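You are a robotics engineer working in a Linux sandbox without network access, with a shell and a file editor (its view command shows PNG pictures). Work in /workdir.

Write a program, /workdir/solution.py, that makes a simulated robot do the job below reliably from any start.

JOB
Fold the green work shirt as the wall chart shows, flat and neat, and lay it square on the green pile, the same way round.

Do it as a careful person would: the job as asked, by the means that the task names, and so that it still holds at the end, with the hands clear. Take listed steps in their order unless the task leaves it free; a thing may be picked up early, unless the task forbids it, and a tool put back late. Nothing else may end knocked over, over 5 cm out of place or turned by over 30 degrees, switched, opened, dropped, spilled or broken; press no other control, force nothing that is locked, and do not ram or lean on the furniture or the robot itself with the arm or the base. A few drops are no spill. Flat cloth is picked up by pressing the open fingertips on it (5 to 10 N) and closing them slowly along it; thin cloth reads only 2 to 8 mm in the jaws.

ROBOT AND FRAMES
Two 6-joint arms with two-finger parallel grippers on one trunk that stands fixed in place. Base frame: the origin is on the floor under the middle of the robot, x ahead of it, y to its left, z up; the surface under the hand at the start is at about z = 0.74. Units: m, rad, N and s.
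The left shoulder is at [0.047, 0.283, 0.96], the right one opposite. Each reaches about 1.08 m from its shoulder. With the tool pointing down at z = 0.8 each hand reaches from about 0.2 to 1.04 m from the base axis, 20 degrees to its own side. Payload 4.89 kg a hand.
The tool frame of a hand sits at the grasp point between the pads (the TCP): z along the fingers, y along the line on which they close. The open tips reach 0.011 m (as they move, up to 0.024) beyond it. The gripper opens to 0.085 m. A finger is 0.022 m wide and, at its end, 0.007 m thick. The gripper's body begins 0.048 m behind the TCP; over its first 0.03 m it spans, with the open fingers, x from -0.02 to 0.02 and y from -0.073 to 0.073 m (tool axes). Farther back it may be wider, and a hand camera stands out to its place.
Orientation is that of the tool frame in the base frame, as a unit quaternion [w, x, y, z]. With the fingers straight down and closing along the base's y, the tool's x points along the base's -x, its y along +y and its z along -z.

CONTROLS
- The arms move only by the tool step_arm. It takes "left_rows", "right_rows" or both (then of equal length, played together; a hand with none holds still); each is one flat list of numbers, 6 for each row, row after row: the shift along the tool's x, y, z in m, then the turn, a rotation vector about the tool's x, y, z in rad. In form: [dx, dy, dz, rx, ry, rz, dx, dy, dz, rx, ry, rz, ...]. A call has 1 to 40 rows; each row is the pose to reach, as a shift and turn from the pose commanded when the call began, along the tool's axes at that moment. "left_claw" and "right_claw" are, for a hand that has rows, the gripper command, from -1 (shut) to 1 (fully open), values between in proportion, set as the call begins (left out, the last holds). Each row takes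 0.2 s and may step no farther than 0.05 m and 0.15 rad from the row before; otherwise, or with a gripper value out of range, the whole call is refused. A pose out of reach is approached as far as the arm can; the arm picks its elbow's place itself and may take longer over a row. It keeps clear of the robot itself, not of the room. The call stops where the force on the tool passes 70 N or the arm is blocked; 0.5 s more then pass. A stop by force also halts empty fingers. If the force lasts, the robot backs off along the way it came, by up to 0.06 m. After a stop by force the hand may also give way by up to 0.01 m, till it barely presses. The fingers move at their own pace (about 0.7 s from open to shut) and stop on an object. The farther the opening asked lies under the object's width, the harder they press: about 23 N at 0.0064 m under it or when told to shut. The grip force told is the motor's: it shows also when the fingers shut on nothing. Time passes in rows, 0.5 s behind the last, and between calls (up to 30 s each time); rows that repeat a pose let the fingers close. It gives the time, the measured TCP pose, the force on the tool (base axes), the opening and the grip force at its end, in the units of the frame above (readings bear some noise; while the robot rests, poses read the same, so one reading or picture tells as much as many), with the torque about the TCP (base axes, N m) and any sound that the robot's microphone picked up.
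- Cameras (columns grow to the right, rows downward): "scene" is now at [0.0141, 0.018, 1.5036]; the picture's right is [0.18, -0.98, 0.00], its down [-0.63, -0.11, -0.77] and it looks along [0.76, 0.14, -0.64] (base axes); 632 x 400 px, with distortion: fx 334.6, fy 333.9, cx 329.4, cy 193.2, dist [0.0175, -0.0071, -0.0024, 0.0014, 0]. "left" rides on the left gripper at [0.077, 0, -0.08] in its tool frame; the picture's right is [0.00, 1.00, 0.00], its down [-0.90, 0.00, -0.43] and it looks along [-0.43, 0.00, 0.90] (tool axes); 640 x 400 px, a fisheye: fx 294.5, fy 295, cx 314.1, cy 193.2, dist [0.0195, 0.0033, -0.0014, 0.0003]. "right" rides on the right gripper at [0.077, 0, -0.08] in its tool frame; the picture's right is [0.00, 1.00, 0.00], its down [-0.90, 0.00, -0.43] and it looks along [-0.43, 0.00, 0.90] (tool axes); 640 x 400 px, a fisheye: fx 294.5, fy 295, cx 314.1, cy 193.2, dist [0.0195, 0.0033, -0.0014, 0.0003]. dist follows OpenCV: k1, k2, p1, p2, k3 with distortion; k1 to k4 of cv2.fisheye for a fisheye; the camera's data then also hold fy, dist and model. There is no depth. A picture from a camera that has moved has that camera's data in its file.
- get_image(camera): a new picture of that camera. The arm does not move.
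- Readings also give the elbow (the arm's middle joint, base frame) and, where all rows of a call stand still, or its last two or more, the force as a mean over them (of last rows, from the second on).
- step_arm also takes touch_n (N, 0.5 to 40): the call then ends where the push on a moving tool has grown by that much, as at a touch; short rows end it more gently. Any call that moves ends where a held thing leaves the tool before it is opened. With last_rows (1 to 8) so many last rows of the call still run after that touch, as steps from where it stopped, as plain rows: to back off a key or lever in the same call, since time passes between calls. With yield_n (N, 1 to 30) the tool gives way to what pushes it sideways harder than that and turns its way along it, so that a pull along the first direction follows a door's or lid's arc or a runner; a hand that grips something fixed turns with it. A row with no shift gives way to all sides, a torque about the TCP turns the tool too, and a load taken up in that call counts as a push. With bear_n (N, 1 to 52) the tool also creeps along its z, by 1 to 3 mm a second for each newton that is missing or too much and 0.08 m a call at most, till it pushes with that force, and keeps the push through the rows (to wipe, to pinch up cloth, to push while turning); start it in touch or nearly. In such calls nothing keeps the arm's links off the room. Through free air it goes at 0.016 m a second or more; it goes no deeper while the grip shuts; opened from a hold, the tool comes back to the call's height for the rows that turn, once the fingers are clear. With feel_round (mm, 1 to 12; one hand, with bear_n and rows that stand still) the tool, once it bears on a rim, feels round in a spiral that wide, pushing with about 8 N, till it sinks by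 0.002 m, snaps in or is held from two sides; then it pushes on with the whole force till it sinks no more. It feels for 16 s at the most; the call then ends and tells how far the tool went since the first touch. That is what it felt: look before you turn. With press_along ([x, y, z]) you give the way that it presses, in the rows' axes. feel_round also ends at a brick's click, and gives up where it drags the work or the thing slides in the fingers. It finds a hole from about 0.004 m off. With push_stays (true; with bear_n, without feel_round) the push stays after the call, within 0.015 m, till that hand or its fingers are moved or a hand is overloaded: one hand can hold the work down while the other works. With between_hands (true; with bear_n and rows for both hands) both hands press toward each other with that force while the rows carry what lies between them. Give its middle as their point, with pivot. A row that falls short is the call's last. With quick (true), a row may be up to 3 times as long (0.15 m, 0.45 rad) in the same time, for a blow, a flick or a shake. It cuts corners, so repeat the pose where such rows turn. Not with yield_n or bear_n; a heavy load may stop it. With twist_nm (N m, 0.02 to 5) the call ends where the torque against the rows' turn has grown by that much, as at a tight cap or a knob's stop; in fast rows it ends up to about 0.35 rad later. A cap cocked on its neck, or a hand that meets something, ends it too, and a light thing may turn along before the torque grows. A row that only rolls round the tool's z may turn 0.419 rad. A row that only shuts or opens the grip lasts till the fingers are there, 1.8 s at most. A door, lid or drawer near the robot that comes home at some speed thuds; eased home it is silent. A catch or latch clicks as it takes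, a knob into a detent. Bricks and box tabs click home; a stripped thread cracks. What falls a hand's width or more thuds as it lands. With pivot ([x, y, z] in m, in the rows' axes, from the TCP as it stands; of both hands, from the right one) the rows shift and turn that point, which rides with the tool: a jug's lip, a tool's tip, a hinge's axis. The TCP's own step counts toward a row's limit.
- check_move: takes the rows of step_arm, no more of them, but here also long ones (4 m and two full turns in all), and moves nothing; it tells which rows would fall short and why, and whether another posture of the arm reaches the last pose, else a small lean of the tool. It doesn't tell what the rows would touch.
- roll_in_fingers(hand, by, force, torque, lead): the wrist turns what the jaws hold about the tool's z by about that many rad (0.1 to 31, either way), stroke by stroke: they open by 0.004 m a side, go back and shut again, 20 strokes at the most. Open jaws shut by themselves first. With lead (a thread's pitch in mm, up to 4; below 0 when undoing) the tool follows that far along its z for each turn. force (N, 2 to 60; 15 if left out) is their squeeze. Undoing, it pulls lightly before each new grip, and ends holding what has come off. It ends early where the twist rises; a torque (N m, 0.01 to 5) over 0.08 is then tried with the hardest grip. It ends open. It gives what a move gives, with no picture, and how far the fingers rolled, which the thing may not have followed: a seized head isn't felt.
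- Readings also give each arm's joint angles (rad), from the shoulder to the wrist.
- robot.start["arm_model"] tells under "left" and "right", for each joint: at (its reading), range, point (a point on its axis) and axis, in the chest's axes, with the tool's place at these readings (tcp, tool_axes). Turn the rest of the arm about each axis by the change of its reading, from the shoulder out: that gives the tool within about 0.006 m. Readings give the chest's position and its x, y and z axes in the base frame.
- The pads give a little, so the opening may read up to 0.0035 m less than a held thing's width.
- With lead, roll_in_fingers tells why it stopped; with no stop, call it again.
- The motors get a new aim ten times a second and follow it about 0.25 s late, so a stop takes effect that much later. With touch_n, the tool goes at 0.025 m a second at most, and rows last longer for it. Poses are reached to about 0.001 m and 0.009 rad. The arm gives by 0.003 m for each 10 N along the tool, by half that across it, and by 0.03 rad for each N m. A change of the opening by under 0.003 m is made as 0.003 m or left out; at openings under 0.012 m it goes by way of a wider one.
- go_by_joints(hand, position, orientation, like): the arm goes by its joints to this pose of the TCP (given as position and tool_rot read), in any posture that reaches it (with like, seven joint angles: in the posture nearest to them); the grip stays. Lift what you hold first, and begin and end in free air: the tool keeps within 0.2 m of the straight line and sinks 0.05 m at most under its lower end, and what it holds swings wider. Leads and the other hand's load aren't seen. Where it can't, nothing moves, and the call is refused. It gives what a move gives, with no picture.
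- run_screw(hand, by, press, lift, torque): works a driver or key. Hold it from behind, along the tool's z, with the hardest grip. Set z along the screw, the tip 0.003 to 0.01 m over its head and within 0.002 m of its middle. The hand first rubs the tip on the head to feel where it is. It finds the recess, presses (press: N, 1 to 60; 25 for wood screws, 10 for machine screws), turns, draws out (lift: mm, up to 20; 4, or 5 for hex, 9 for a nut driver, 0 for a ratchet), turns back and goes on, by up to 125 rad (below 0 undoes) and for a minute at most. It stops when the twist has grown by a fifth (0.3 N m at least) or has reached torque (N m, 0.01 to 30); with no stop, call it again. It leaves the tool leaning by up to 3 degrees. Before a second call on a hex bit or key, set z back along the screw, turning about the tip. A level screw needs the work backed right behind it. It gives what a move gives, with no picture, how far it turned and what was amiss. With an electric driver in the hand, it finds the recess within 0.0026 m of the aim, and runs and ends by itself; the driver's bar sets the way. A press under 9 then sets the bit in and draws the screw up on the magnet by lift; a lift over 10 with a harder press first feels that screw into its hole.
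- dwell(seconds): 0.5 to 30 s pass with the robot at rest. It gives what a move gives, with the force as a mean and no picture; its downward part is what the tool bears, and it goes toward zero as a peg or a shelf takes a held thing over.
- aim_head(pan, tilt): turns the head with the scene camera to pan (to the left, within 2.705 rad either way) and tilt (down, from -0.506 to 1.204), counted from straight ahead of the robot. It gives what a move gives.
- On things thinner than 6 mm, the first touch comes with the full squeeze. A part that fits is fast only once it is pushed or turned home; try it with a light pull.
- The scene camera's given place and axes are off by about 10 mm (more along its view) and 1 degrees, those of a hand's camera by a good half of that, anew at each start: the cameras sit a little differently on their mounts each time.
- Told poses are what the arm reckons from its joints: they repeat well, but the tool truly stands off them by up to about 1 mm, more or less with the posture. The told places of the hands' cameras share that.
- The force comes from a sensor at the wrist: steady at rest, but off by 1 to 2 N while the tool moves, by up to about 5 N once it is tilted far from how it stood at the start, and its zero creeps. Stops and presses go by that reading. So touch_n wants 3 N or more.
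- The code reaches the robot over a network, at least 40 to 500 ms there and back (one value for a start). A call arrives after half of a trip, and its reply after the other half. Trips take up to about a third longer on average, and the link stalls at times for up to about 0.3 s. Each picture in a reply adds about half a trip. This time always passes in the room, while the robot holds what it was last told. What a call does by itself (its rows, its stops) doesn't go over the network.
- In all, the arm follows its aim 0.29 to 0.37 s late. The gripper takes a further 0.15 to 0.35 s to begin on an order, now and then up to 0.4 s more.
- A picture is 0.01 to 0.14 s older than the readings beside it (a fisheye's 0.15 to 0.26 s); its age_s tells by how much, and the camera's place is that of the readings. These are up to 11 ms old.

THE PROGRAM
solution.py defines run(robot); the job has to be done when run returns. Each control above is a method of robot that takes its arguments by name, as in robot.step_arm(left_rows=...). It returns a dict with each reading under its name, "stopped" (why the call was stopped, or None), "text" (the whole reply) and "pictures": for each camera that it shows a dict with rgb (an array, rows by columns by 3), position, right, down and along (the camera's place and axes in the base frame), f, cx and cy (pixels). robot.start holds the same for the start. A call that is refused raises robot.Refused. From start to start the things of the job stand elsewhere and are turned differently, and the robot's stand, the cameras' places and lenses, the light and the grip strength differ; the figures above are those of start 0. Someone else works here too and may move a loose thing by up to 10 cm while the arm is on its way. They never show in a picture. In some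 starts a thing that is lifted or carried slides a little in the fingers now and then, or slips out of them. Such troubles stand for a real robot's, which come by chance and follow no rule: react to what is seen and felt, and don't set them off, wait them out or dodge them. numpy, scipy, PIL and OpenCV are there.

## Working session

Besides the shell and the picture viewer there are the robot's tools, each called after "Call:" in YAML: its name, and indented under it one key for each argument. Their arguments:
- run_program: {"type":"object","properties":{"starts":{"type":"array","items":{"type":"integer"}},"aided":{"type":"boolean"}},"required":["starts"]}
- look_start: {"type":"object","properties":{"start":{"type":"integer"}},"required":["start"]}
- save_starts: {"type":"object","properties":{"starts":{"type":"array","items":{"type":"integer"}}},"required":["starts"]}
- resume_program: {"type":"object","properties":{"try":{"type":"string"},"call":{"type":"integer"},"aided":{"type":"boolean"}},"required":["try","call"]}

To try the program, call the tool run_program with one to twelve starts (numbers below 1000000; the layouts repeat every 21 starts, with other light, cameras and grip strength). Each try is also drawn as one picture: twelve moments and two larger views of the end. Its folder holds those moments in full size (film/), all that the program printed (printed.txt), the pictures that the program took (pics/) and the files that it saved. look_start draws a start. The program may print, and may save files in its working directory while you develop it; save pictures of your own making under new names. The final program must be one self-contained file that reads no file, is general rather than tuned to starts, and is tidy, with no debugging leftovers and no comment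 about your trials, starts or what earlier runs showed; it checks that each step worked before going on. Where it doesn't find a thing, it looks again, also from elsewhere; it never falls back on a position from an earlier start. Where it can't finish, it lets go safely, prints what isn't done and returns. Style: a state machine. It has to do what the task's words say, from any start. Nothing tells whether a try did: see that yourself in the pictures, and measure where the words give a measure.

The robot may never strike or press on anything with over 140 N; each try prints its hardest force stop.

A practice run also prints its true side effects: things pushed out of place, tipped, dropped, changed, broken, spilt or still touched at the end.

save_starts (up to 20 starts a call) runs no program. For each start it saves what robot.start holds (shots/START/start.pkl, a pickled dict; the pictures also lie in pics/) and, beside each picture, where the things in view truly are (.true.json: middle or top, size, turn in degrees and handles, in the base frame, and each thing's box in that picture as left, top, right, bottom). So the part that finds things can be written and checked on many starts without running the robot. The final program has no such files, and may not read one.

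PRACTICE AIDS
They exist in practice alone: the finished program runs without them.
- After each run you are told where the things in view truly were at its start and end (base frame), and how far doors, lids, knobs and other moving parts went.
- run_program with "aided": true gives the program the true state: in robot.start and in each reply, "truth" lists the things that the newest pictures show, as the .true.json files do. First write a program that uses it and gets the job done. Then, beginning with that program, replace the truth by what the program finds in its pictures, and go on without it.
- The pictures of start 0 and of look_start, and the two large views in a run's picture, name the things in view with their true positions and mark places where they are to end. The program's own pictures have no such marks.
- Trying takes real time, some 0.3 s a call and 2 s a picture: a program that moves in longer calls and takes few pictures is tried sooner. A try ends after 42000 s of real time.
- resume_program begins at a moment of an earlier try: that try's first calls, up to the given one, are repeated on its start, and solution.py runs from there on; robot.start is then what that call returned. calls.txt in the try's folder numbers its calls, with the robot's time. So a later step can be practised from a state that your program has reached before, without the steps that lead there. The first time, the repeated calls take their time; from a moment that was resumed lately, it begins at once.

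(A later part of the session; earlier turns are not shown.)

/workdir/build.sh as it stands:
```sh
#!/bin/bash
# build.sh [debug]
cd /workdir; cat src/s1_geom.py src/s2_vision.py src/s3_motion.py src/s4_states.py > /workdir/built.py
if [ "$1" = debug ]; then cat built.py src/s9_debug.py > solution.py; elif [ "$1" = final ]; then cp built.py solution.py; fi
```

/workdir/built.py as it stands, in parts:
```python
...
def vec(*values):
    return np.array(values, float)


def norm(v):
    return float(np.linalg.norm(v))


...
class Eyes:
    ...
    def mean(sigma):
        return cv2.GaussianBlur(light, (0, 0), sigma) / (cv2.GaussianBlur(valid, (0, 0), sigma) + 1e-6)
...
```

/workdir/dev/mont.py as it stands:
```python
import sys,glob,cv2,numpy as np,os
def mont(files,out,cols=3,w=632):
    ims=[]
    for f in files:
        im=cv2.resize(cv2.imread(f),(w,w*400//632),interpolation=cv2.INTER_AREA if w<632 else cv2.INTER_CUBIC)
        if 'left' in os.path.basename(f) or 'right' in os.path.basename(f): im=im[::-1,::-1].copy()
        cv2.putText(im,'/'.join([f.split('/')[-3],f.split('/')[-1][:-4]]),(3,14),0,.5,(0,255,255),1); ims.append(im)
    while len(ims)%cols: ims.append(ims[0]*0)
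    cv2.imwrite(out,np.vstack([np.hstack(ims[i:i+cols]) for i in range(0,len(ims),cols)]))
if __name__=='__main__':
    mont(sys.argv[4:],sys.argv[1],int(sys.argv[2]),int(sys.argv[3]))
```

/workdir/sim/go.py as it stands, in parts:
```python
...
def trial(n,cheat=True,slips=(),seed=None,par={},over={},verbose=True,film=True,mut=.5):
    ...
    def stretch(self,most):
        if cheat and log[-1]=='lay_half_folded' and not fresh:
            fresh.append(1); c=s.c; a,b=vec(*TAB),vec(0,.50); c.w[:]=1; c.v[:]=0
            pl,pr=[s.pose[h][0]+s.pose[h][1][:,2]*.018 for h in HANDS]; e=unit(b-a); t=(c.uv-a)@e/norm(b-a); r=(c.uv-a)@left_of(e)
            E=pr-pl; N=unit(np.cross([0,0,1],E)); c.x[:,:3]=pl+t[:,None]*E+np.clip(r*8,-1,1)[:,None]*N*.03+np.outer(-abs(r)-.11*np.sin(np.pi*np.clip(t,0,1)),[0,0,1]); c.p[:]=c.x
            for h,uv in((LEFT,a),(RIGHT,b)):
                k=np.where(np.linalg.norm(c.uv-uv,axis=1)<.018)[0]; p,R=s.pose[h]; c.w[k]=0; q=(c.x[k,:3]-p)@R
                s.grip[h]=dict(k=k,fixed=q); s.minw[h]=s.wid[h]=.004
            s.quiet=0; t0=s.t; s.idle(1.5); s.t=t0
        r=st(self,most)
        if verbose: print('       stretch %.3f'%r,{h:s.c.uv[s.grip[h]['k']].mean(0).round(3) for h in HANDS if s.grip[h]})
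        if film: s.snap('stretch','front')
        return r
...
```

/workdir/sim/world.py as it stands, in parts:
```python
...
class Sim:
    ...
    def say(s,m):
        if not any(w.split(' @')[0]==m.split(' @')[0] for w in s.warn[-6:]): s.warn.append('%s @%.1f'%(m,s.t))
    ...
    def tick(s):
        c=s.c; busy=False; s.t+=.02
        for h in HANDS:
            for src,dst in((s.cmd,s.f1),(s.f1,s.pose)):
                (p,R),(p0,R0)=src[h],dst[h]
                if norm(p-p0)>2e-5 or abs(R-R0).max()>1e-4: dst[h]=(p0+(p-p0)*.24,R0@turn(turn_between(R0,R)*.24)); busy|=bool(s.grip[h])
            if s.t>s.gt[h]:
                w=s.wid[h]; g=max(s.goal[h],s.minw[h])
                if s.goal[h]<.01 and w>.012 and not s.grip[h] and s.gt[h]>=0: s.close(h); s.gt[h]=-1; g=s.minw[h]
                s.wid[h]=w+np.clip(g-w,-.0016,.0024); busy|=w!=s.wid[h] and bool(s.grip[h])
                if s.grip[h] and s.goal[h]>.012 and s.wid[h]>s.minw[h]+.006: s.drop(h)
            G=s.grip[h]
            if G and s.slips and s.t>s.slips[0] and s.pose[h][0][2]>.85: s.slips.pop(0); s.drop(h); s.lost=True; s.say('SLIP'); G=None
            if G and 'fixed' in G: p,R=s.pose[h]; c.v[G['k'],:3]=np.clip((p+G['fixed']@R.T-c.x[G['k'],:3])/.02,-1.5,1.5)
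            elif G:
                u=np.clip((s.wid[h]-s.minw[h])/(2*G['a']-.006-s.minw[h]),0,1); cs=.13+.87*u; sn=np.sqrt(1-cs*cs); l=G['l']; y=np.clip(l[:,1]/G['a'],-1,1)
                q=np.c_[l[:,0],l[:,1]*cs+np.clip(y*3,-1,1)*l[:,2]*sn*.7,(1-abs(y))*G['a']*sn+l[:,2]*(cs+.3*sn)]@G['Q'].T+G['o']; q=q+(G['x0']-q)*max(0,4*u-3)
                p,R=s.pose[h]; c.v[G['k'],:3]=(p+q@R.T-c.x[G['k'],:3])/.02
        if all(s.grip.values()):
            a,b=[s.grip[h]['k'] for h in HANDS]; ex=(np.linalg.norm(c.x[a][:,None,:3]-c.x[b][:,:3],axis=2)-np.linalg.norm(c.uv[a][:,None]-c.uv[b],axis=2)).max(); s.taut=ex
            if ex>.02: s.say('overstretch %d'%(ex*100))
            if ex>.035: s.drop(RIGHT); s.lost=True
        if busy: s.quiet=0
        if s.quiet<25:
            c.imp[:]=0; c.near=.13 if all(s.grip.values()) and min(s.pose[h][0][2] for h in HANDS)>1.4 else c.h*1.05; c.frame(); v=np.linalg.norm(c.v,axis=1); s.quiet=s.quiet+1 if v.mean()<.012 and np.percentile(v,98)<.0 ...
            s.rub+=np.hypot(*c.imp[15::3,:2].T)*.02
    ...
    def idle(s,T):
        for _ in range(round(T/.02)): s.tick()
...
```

View /workdir/pics/s19.png

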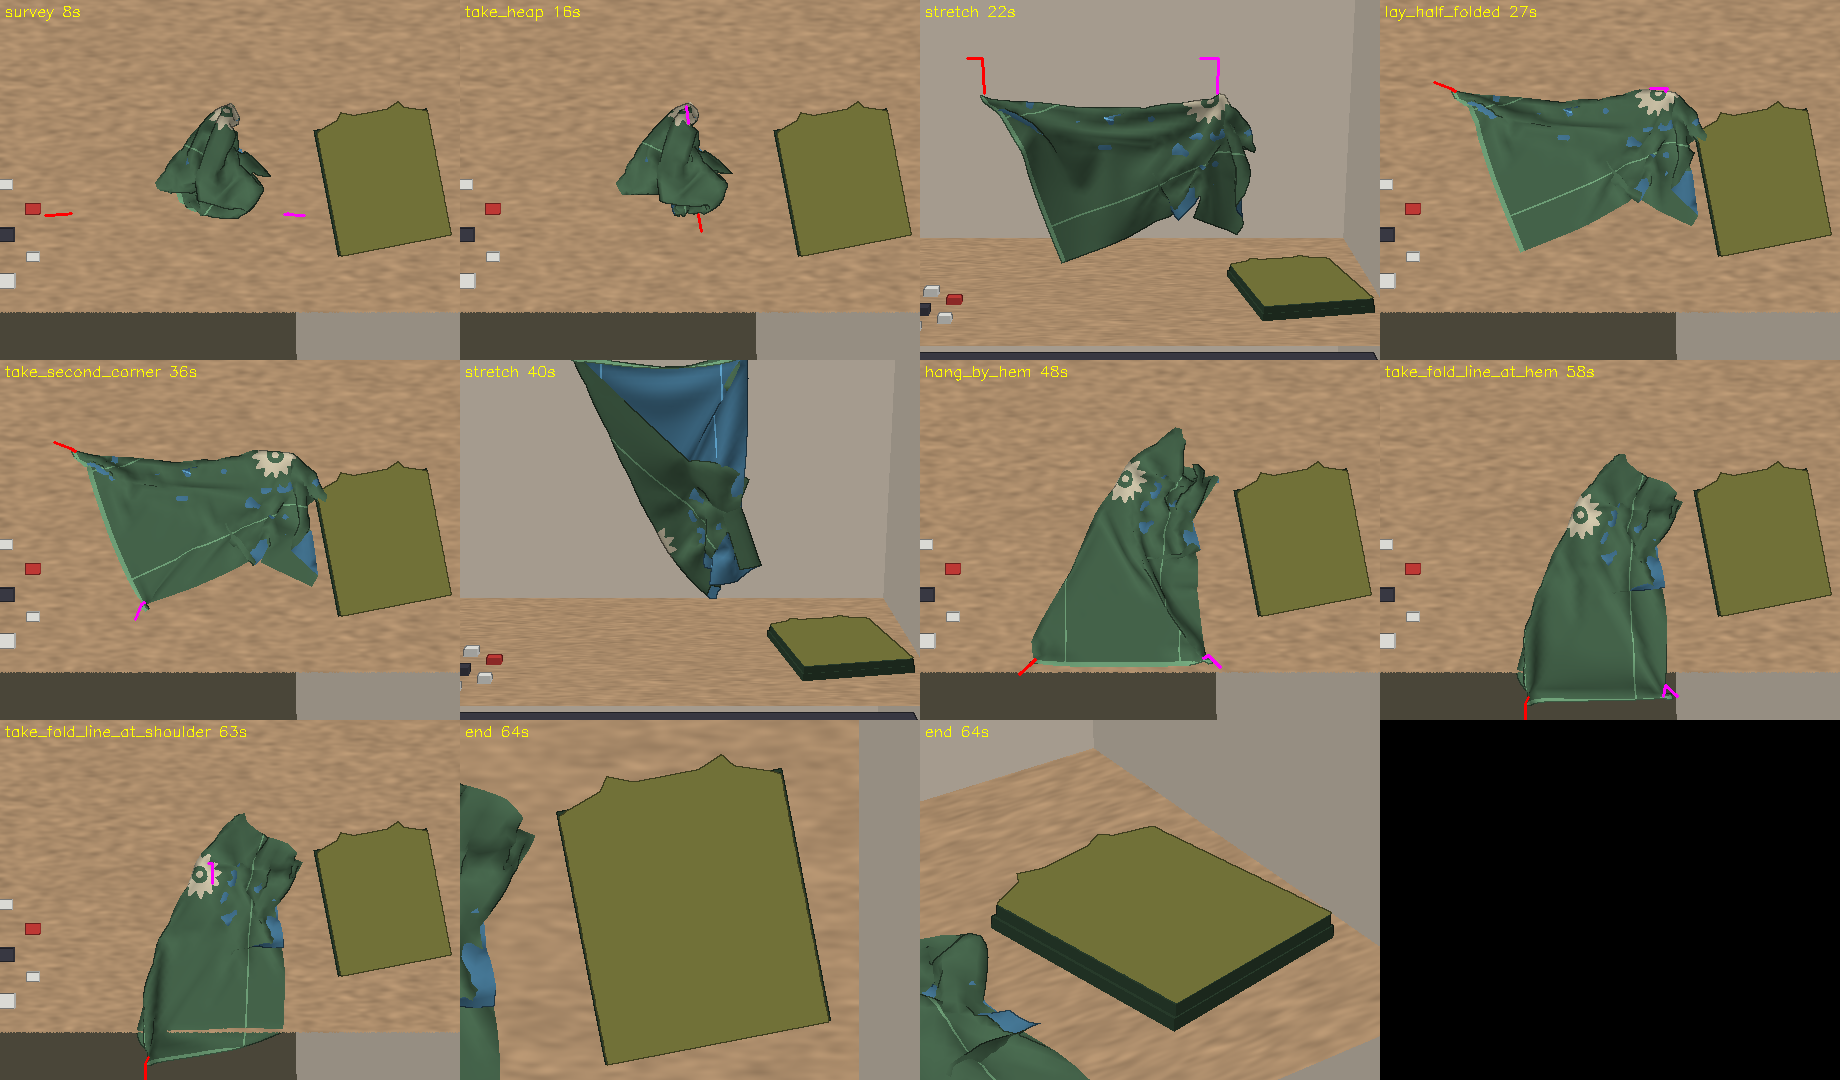

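```bash
cd /workdir/sim && python - <<'E'
s=open('go.py').read()
s=s.replace("np.clip(r*8,-1,1)[:,None]*N*.03+np.outer(-abs(r)-.11*np.sin(np.pi*np.clip(t,0,1)),[0,0,1]); c.p[:]=c.x","np.outer(r*.6,N)+np.outer(-.8*abs(r)-.10*np.sin(np.pi*np.clip(t,0,1)),[0,0,1]); c.p[:]=c.x")
s=s.replace("s.quiet=0; t0=s.t; s.idle(1.5); s.t=t0","""t0=s.t
            for d,T in((400,.3),(60,.6),(15,1.),(1.5,.5)): c.damp=d; s.quiet=-200; s.idle(T)
            s.quiet=0; s.t=t0""")
open('go.py','w').write(s)
E
python go.py 19
```

```text
   0.0 survey
   7.8 take_heap
  15.8 lay_half_folded
       stretch 0.525 {'left': array([-0.224,  0.015]), 'right': array([-0. ,  0.5])}
  26.6 take_second_corner
  35.8 hang_by_hem
       stretch 0.420 {'left': array([-0.224,  0.015]), 'right': array([0.222, 0.022])}
  48.9 take_fold_line_at_hem
  59.2 take_fold_line_at_shoulder
  68.4 lay_face_down
       stretch 0.571 {'left': array([-0.139,  0.02 ]), 'right': array([-0.178,  0.597])}
  80.5 fold_second_side
fold_second_side: the right hand is empty
Not done: the shirt does not lie folded and square on the pile.
room [-0.    -0.01   0.02   0.002  0.172] pile [-0.009 -0.003] 0.008
19 BAD up=0 size 465x652 fill 0.84 edges(n,f,r,l) [  74.   37. -330.  709.] yaw -95.1 collar 207 bump 25 t=91 rub 0.0 wall 23 ['overstretch 2 @57.0', 'overstretch 3 @89.4']
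```

View /workdir/pics/s19.png

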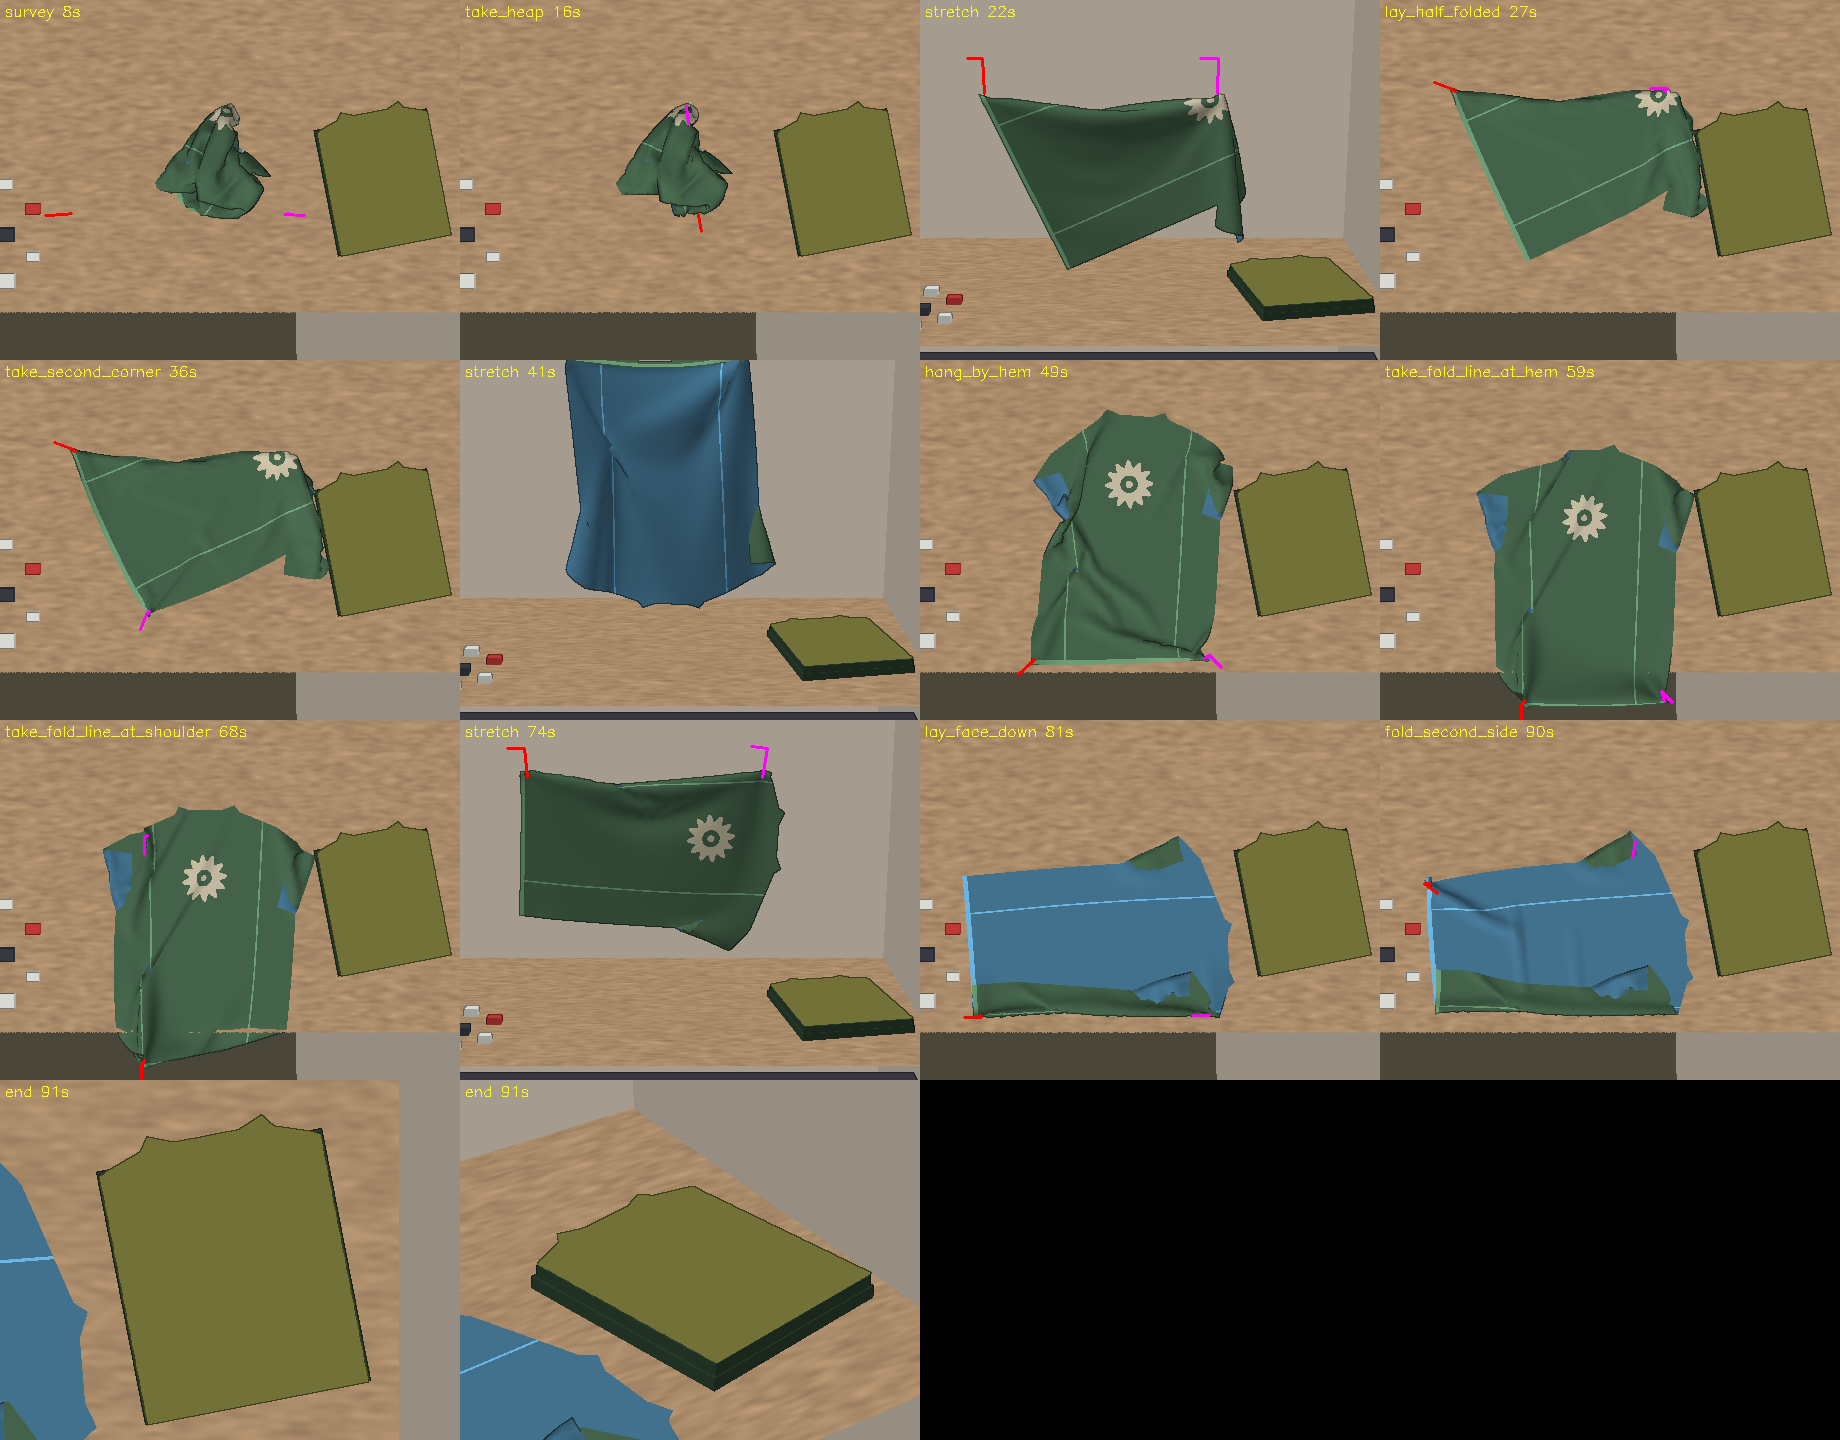

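```bash
cd /workdir && ls runs/005_start19/film runs/005_start16/pics | head -50; python dev/mont.py pics/a.png 3 620 $(for n in 19 16 7 10 3 4; do ls runs/005_start$n/pics/*_right.png | tail -1; done)
```

```text
runs/005_start16/pics:
000_left.json
000_left.png
000_right.json
000_right.png
000_scene.json
000_scene.png
003_left.json
003_left.png
011_right.json
011_right.png
016_scene.json
016_scene.png
021_left.json
021_left.png
027_scene.json
027_scene.png
032_right.json
032_right.png
033_left.json
033_left.png
039_scene.json
039_scene.png
044_right.json
044_right.png
045_left.json
045_left.png

runs/005_start19/film:
00_0s.png
01_7s.png
02_20s.png
03_26s.png
04_26s.png
05_37s.png
06_43s.png
07_50s.png
08_57s.png
09_67s.png
10_79s.png
11_83s.png
```

```bash
cd /workdir && python dev/mont.py pics/a.png 3 620 $(for n in 19 16 7 10 3 4; do ls runs/005_start$n/pics/03[0-4]_right.png | tail -1; done) $(for n in 19 16 7; do ls runs/005_start$n/pics/027_scene.png; done) && echo ok
```

```text
okls: cannot access 'runs/005_start10/pics/03[0-4]_right.png': No such file or directory
ls: cannot access 'runs/005_start4/pics/03[0-4]_right.png': No such file or directory
ls: cannot access 'runs/005_start7/pics/027_scene.png': No such file or directory
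```

View /workdir/pics/a.png

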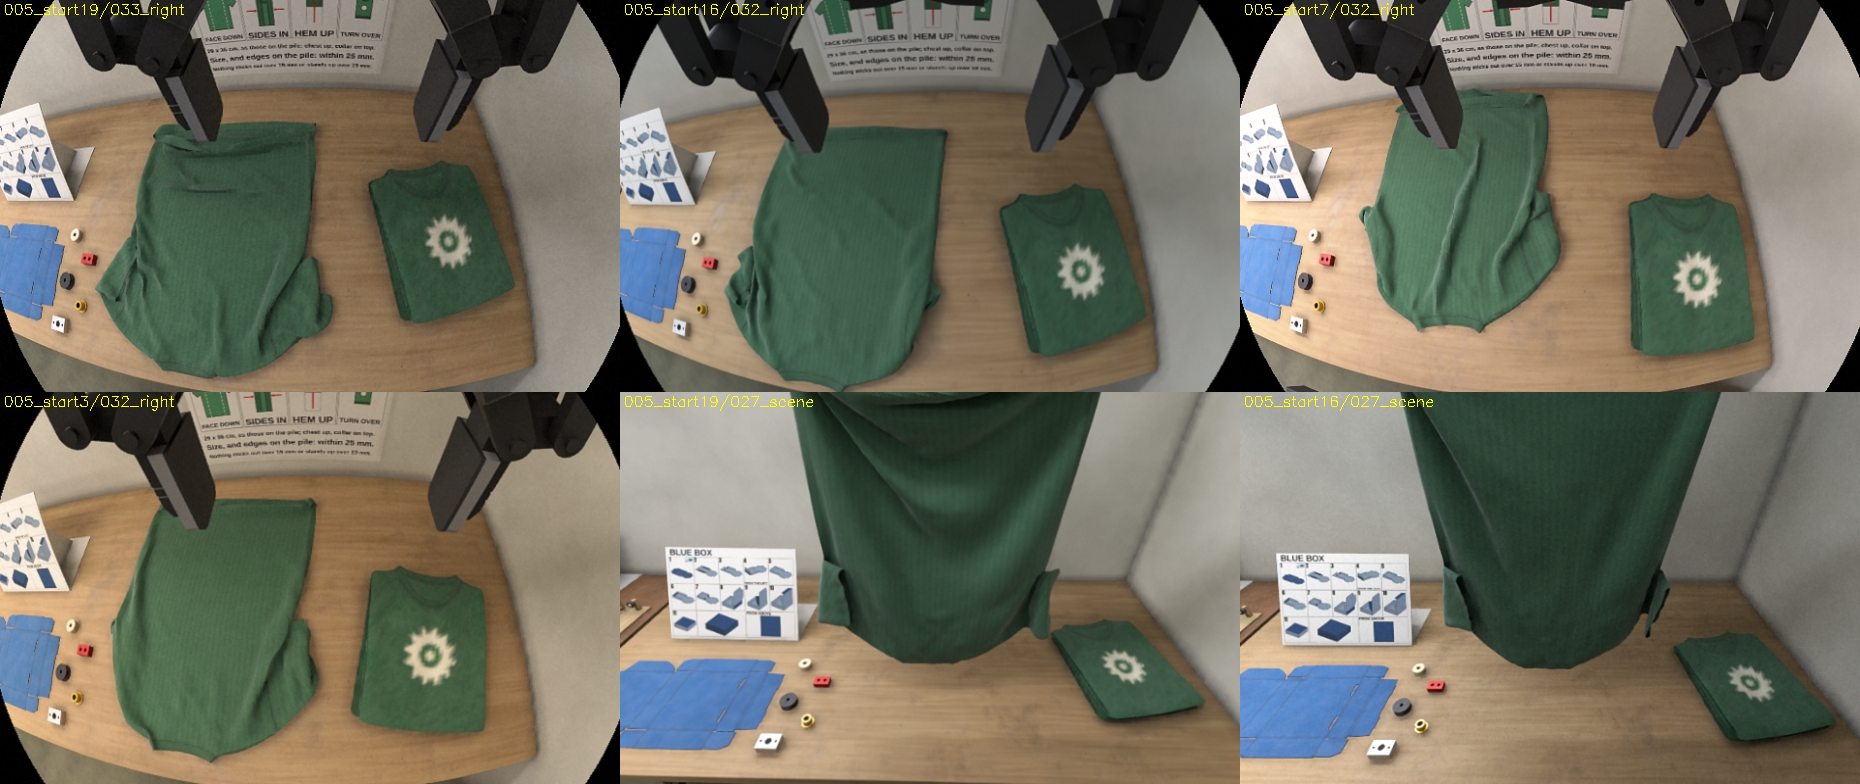

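```bash
cd /workdir/sim && python - <<'E'
w=open('world.py').read()
w=w.replace("ex=(np.linalg.norm(c.x[a][:,None,:3]-c.x[b][:,:3],axis=2)-np.linalg.norm(c.uv[a][:,None]-c.uv[b],axis=2)).max(); s.taut=ex",
"""D=np.linalg.norm(c.uv[a][:,None]-c.uv[b],axis=2); ua,ub=c.uv[a].mean(0),c.uv[b].mean(0)
            for pit in(vec(.2375,.4),vec(-.2375,.4)):
                if (ua[1]-.4)*(ub[1]-.4)<0 and (ua[0]+(ub[0]-ua[0])*(.4-ua[1])/(ub[1]-ua[1]))/pit[0]>1: D=D+norm(ua-pit)+norm(ub-pit)-norm(ua-ub)
            ex=(np.linalg.norm(c.x[a][:,None,:3]-c.x[b][:,:3],axis=2)-D).max(); s.taut=ex""")
w=w.replace("if ex>.02: s.say('overstretch %d'%(ex*100))","if ex>.025: s.say('overstretch %d'%(ex*100))").replace("if ex>.035: s.drop","if ex>.05: s.drop")
open('world.py','w').write(w)
E
python go.py 19
```

```text
   0.0 survey
   7.8 take_heap
  15.8 lay_half_folded
       stretch 0.525 {'left': array([-0.224,  0.015]), 'right': array([-0. ,  0.5])}
  26.6 take_second_corner
  35.8 hang_by_hem
       stretch 0.420 {'left': array([-0.224,  0.015]), 'right': array([0.222, 0.022])}
  48.9 take_fold_line_at_hem
  59.2 take_fold_line_at_shoulder
  68.4 lay_face_down
       stretch 0.571 {'left': array([-0.139,  0.02 ]), 'right': array([-0.178,  0.597])}
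  80.5 fold_second_side
  93.4 fold_hem_up
 107.7 turn_over
 126.3 square_up
 140.7 square_up
 153.9 square_up
 167.2 square_up
The shirt lies folded on the pile.
room [-0.    -0.01   0.02   0.002  0.172] pile [-0.01  -0.001] 0.007
19 BAD up=1 size 308x323 fill 0.89 edges(n,f,r,l) [  7. -58.  22.  15.] yaw -5.0 collar -16 bump 43 t=173 rub 0.0 wall 40 ['overstretch 2 @89.5', 'overstretch 3 @92.1']
```

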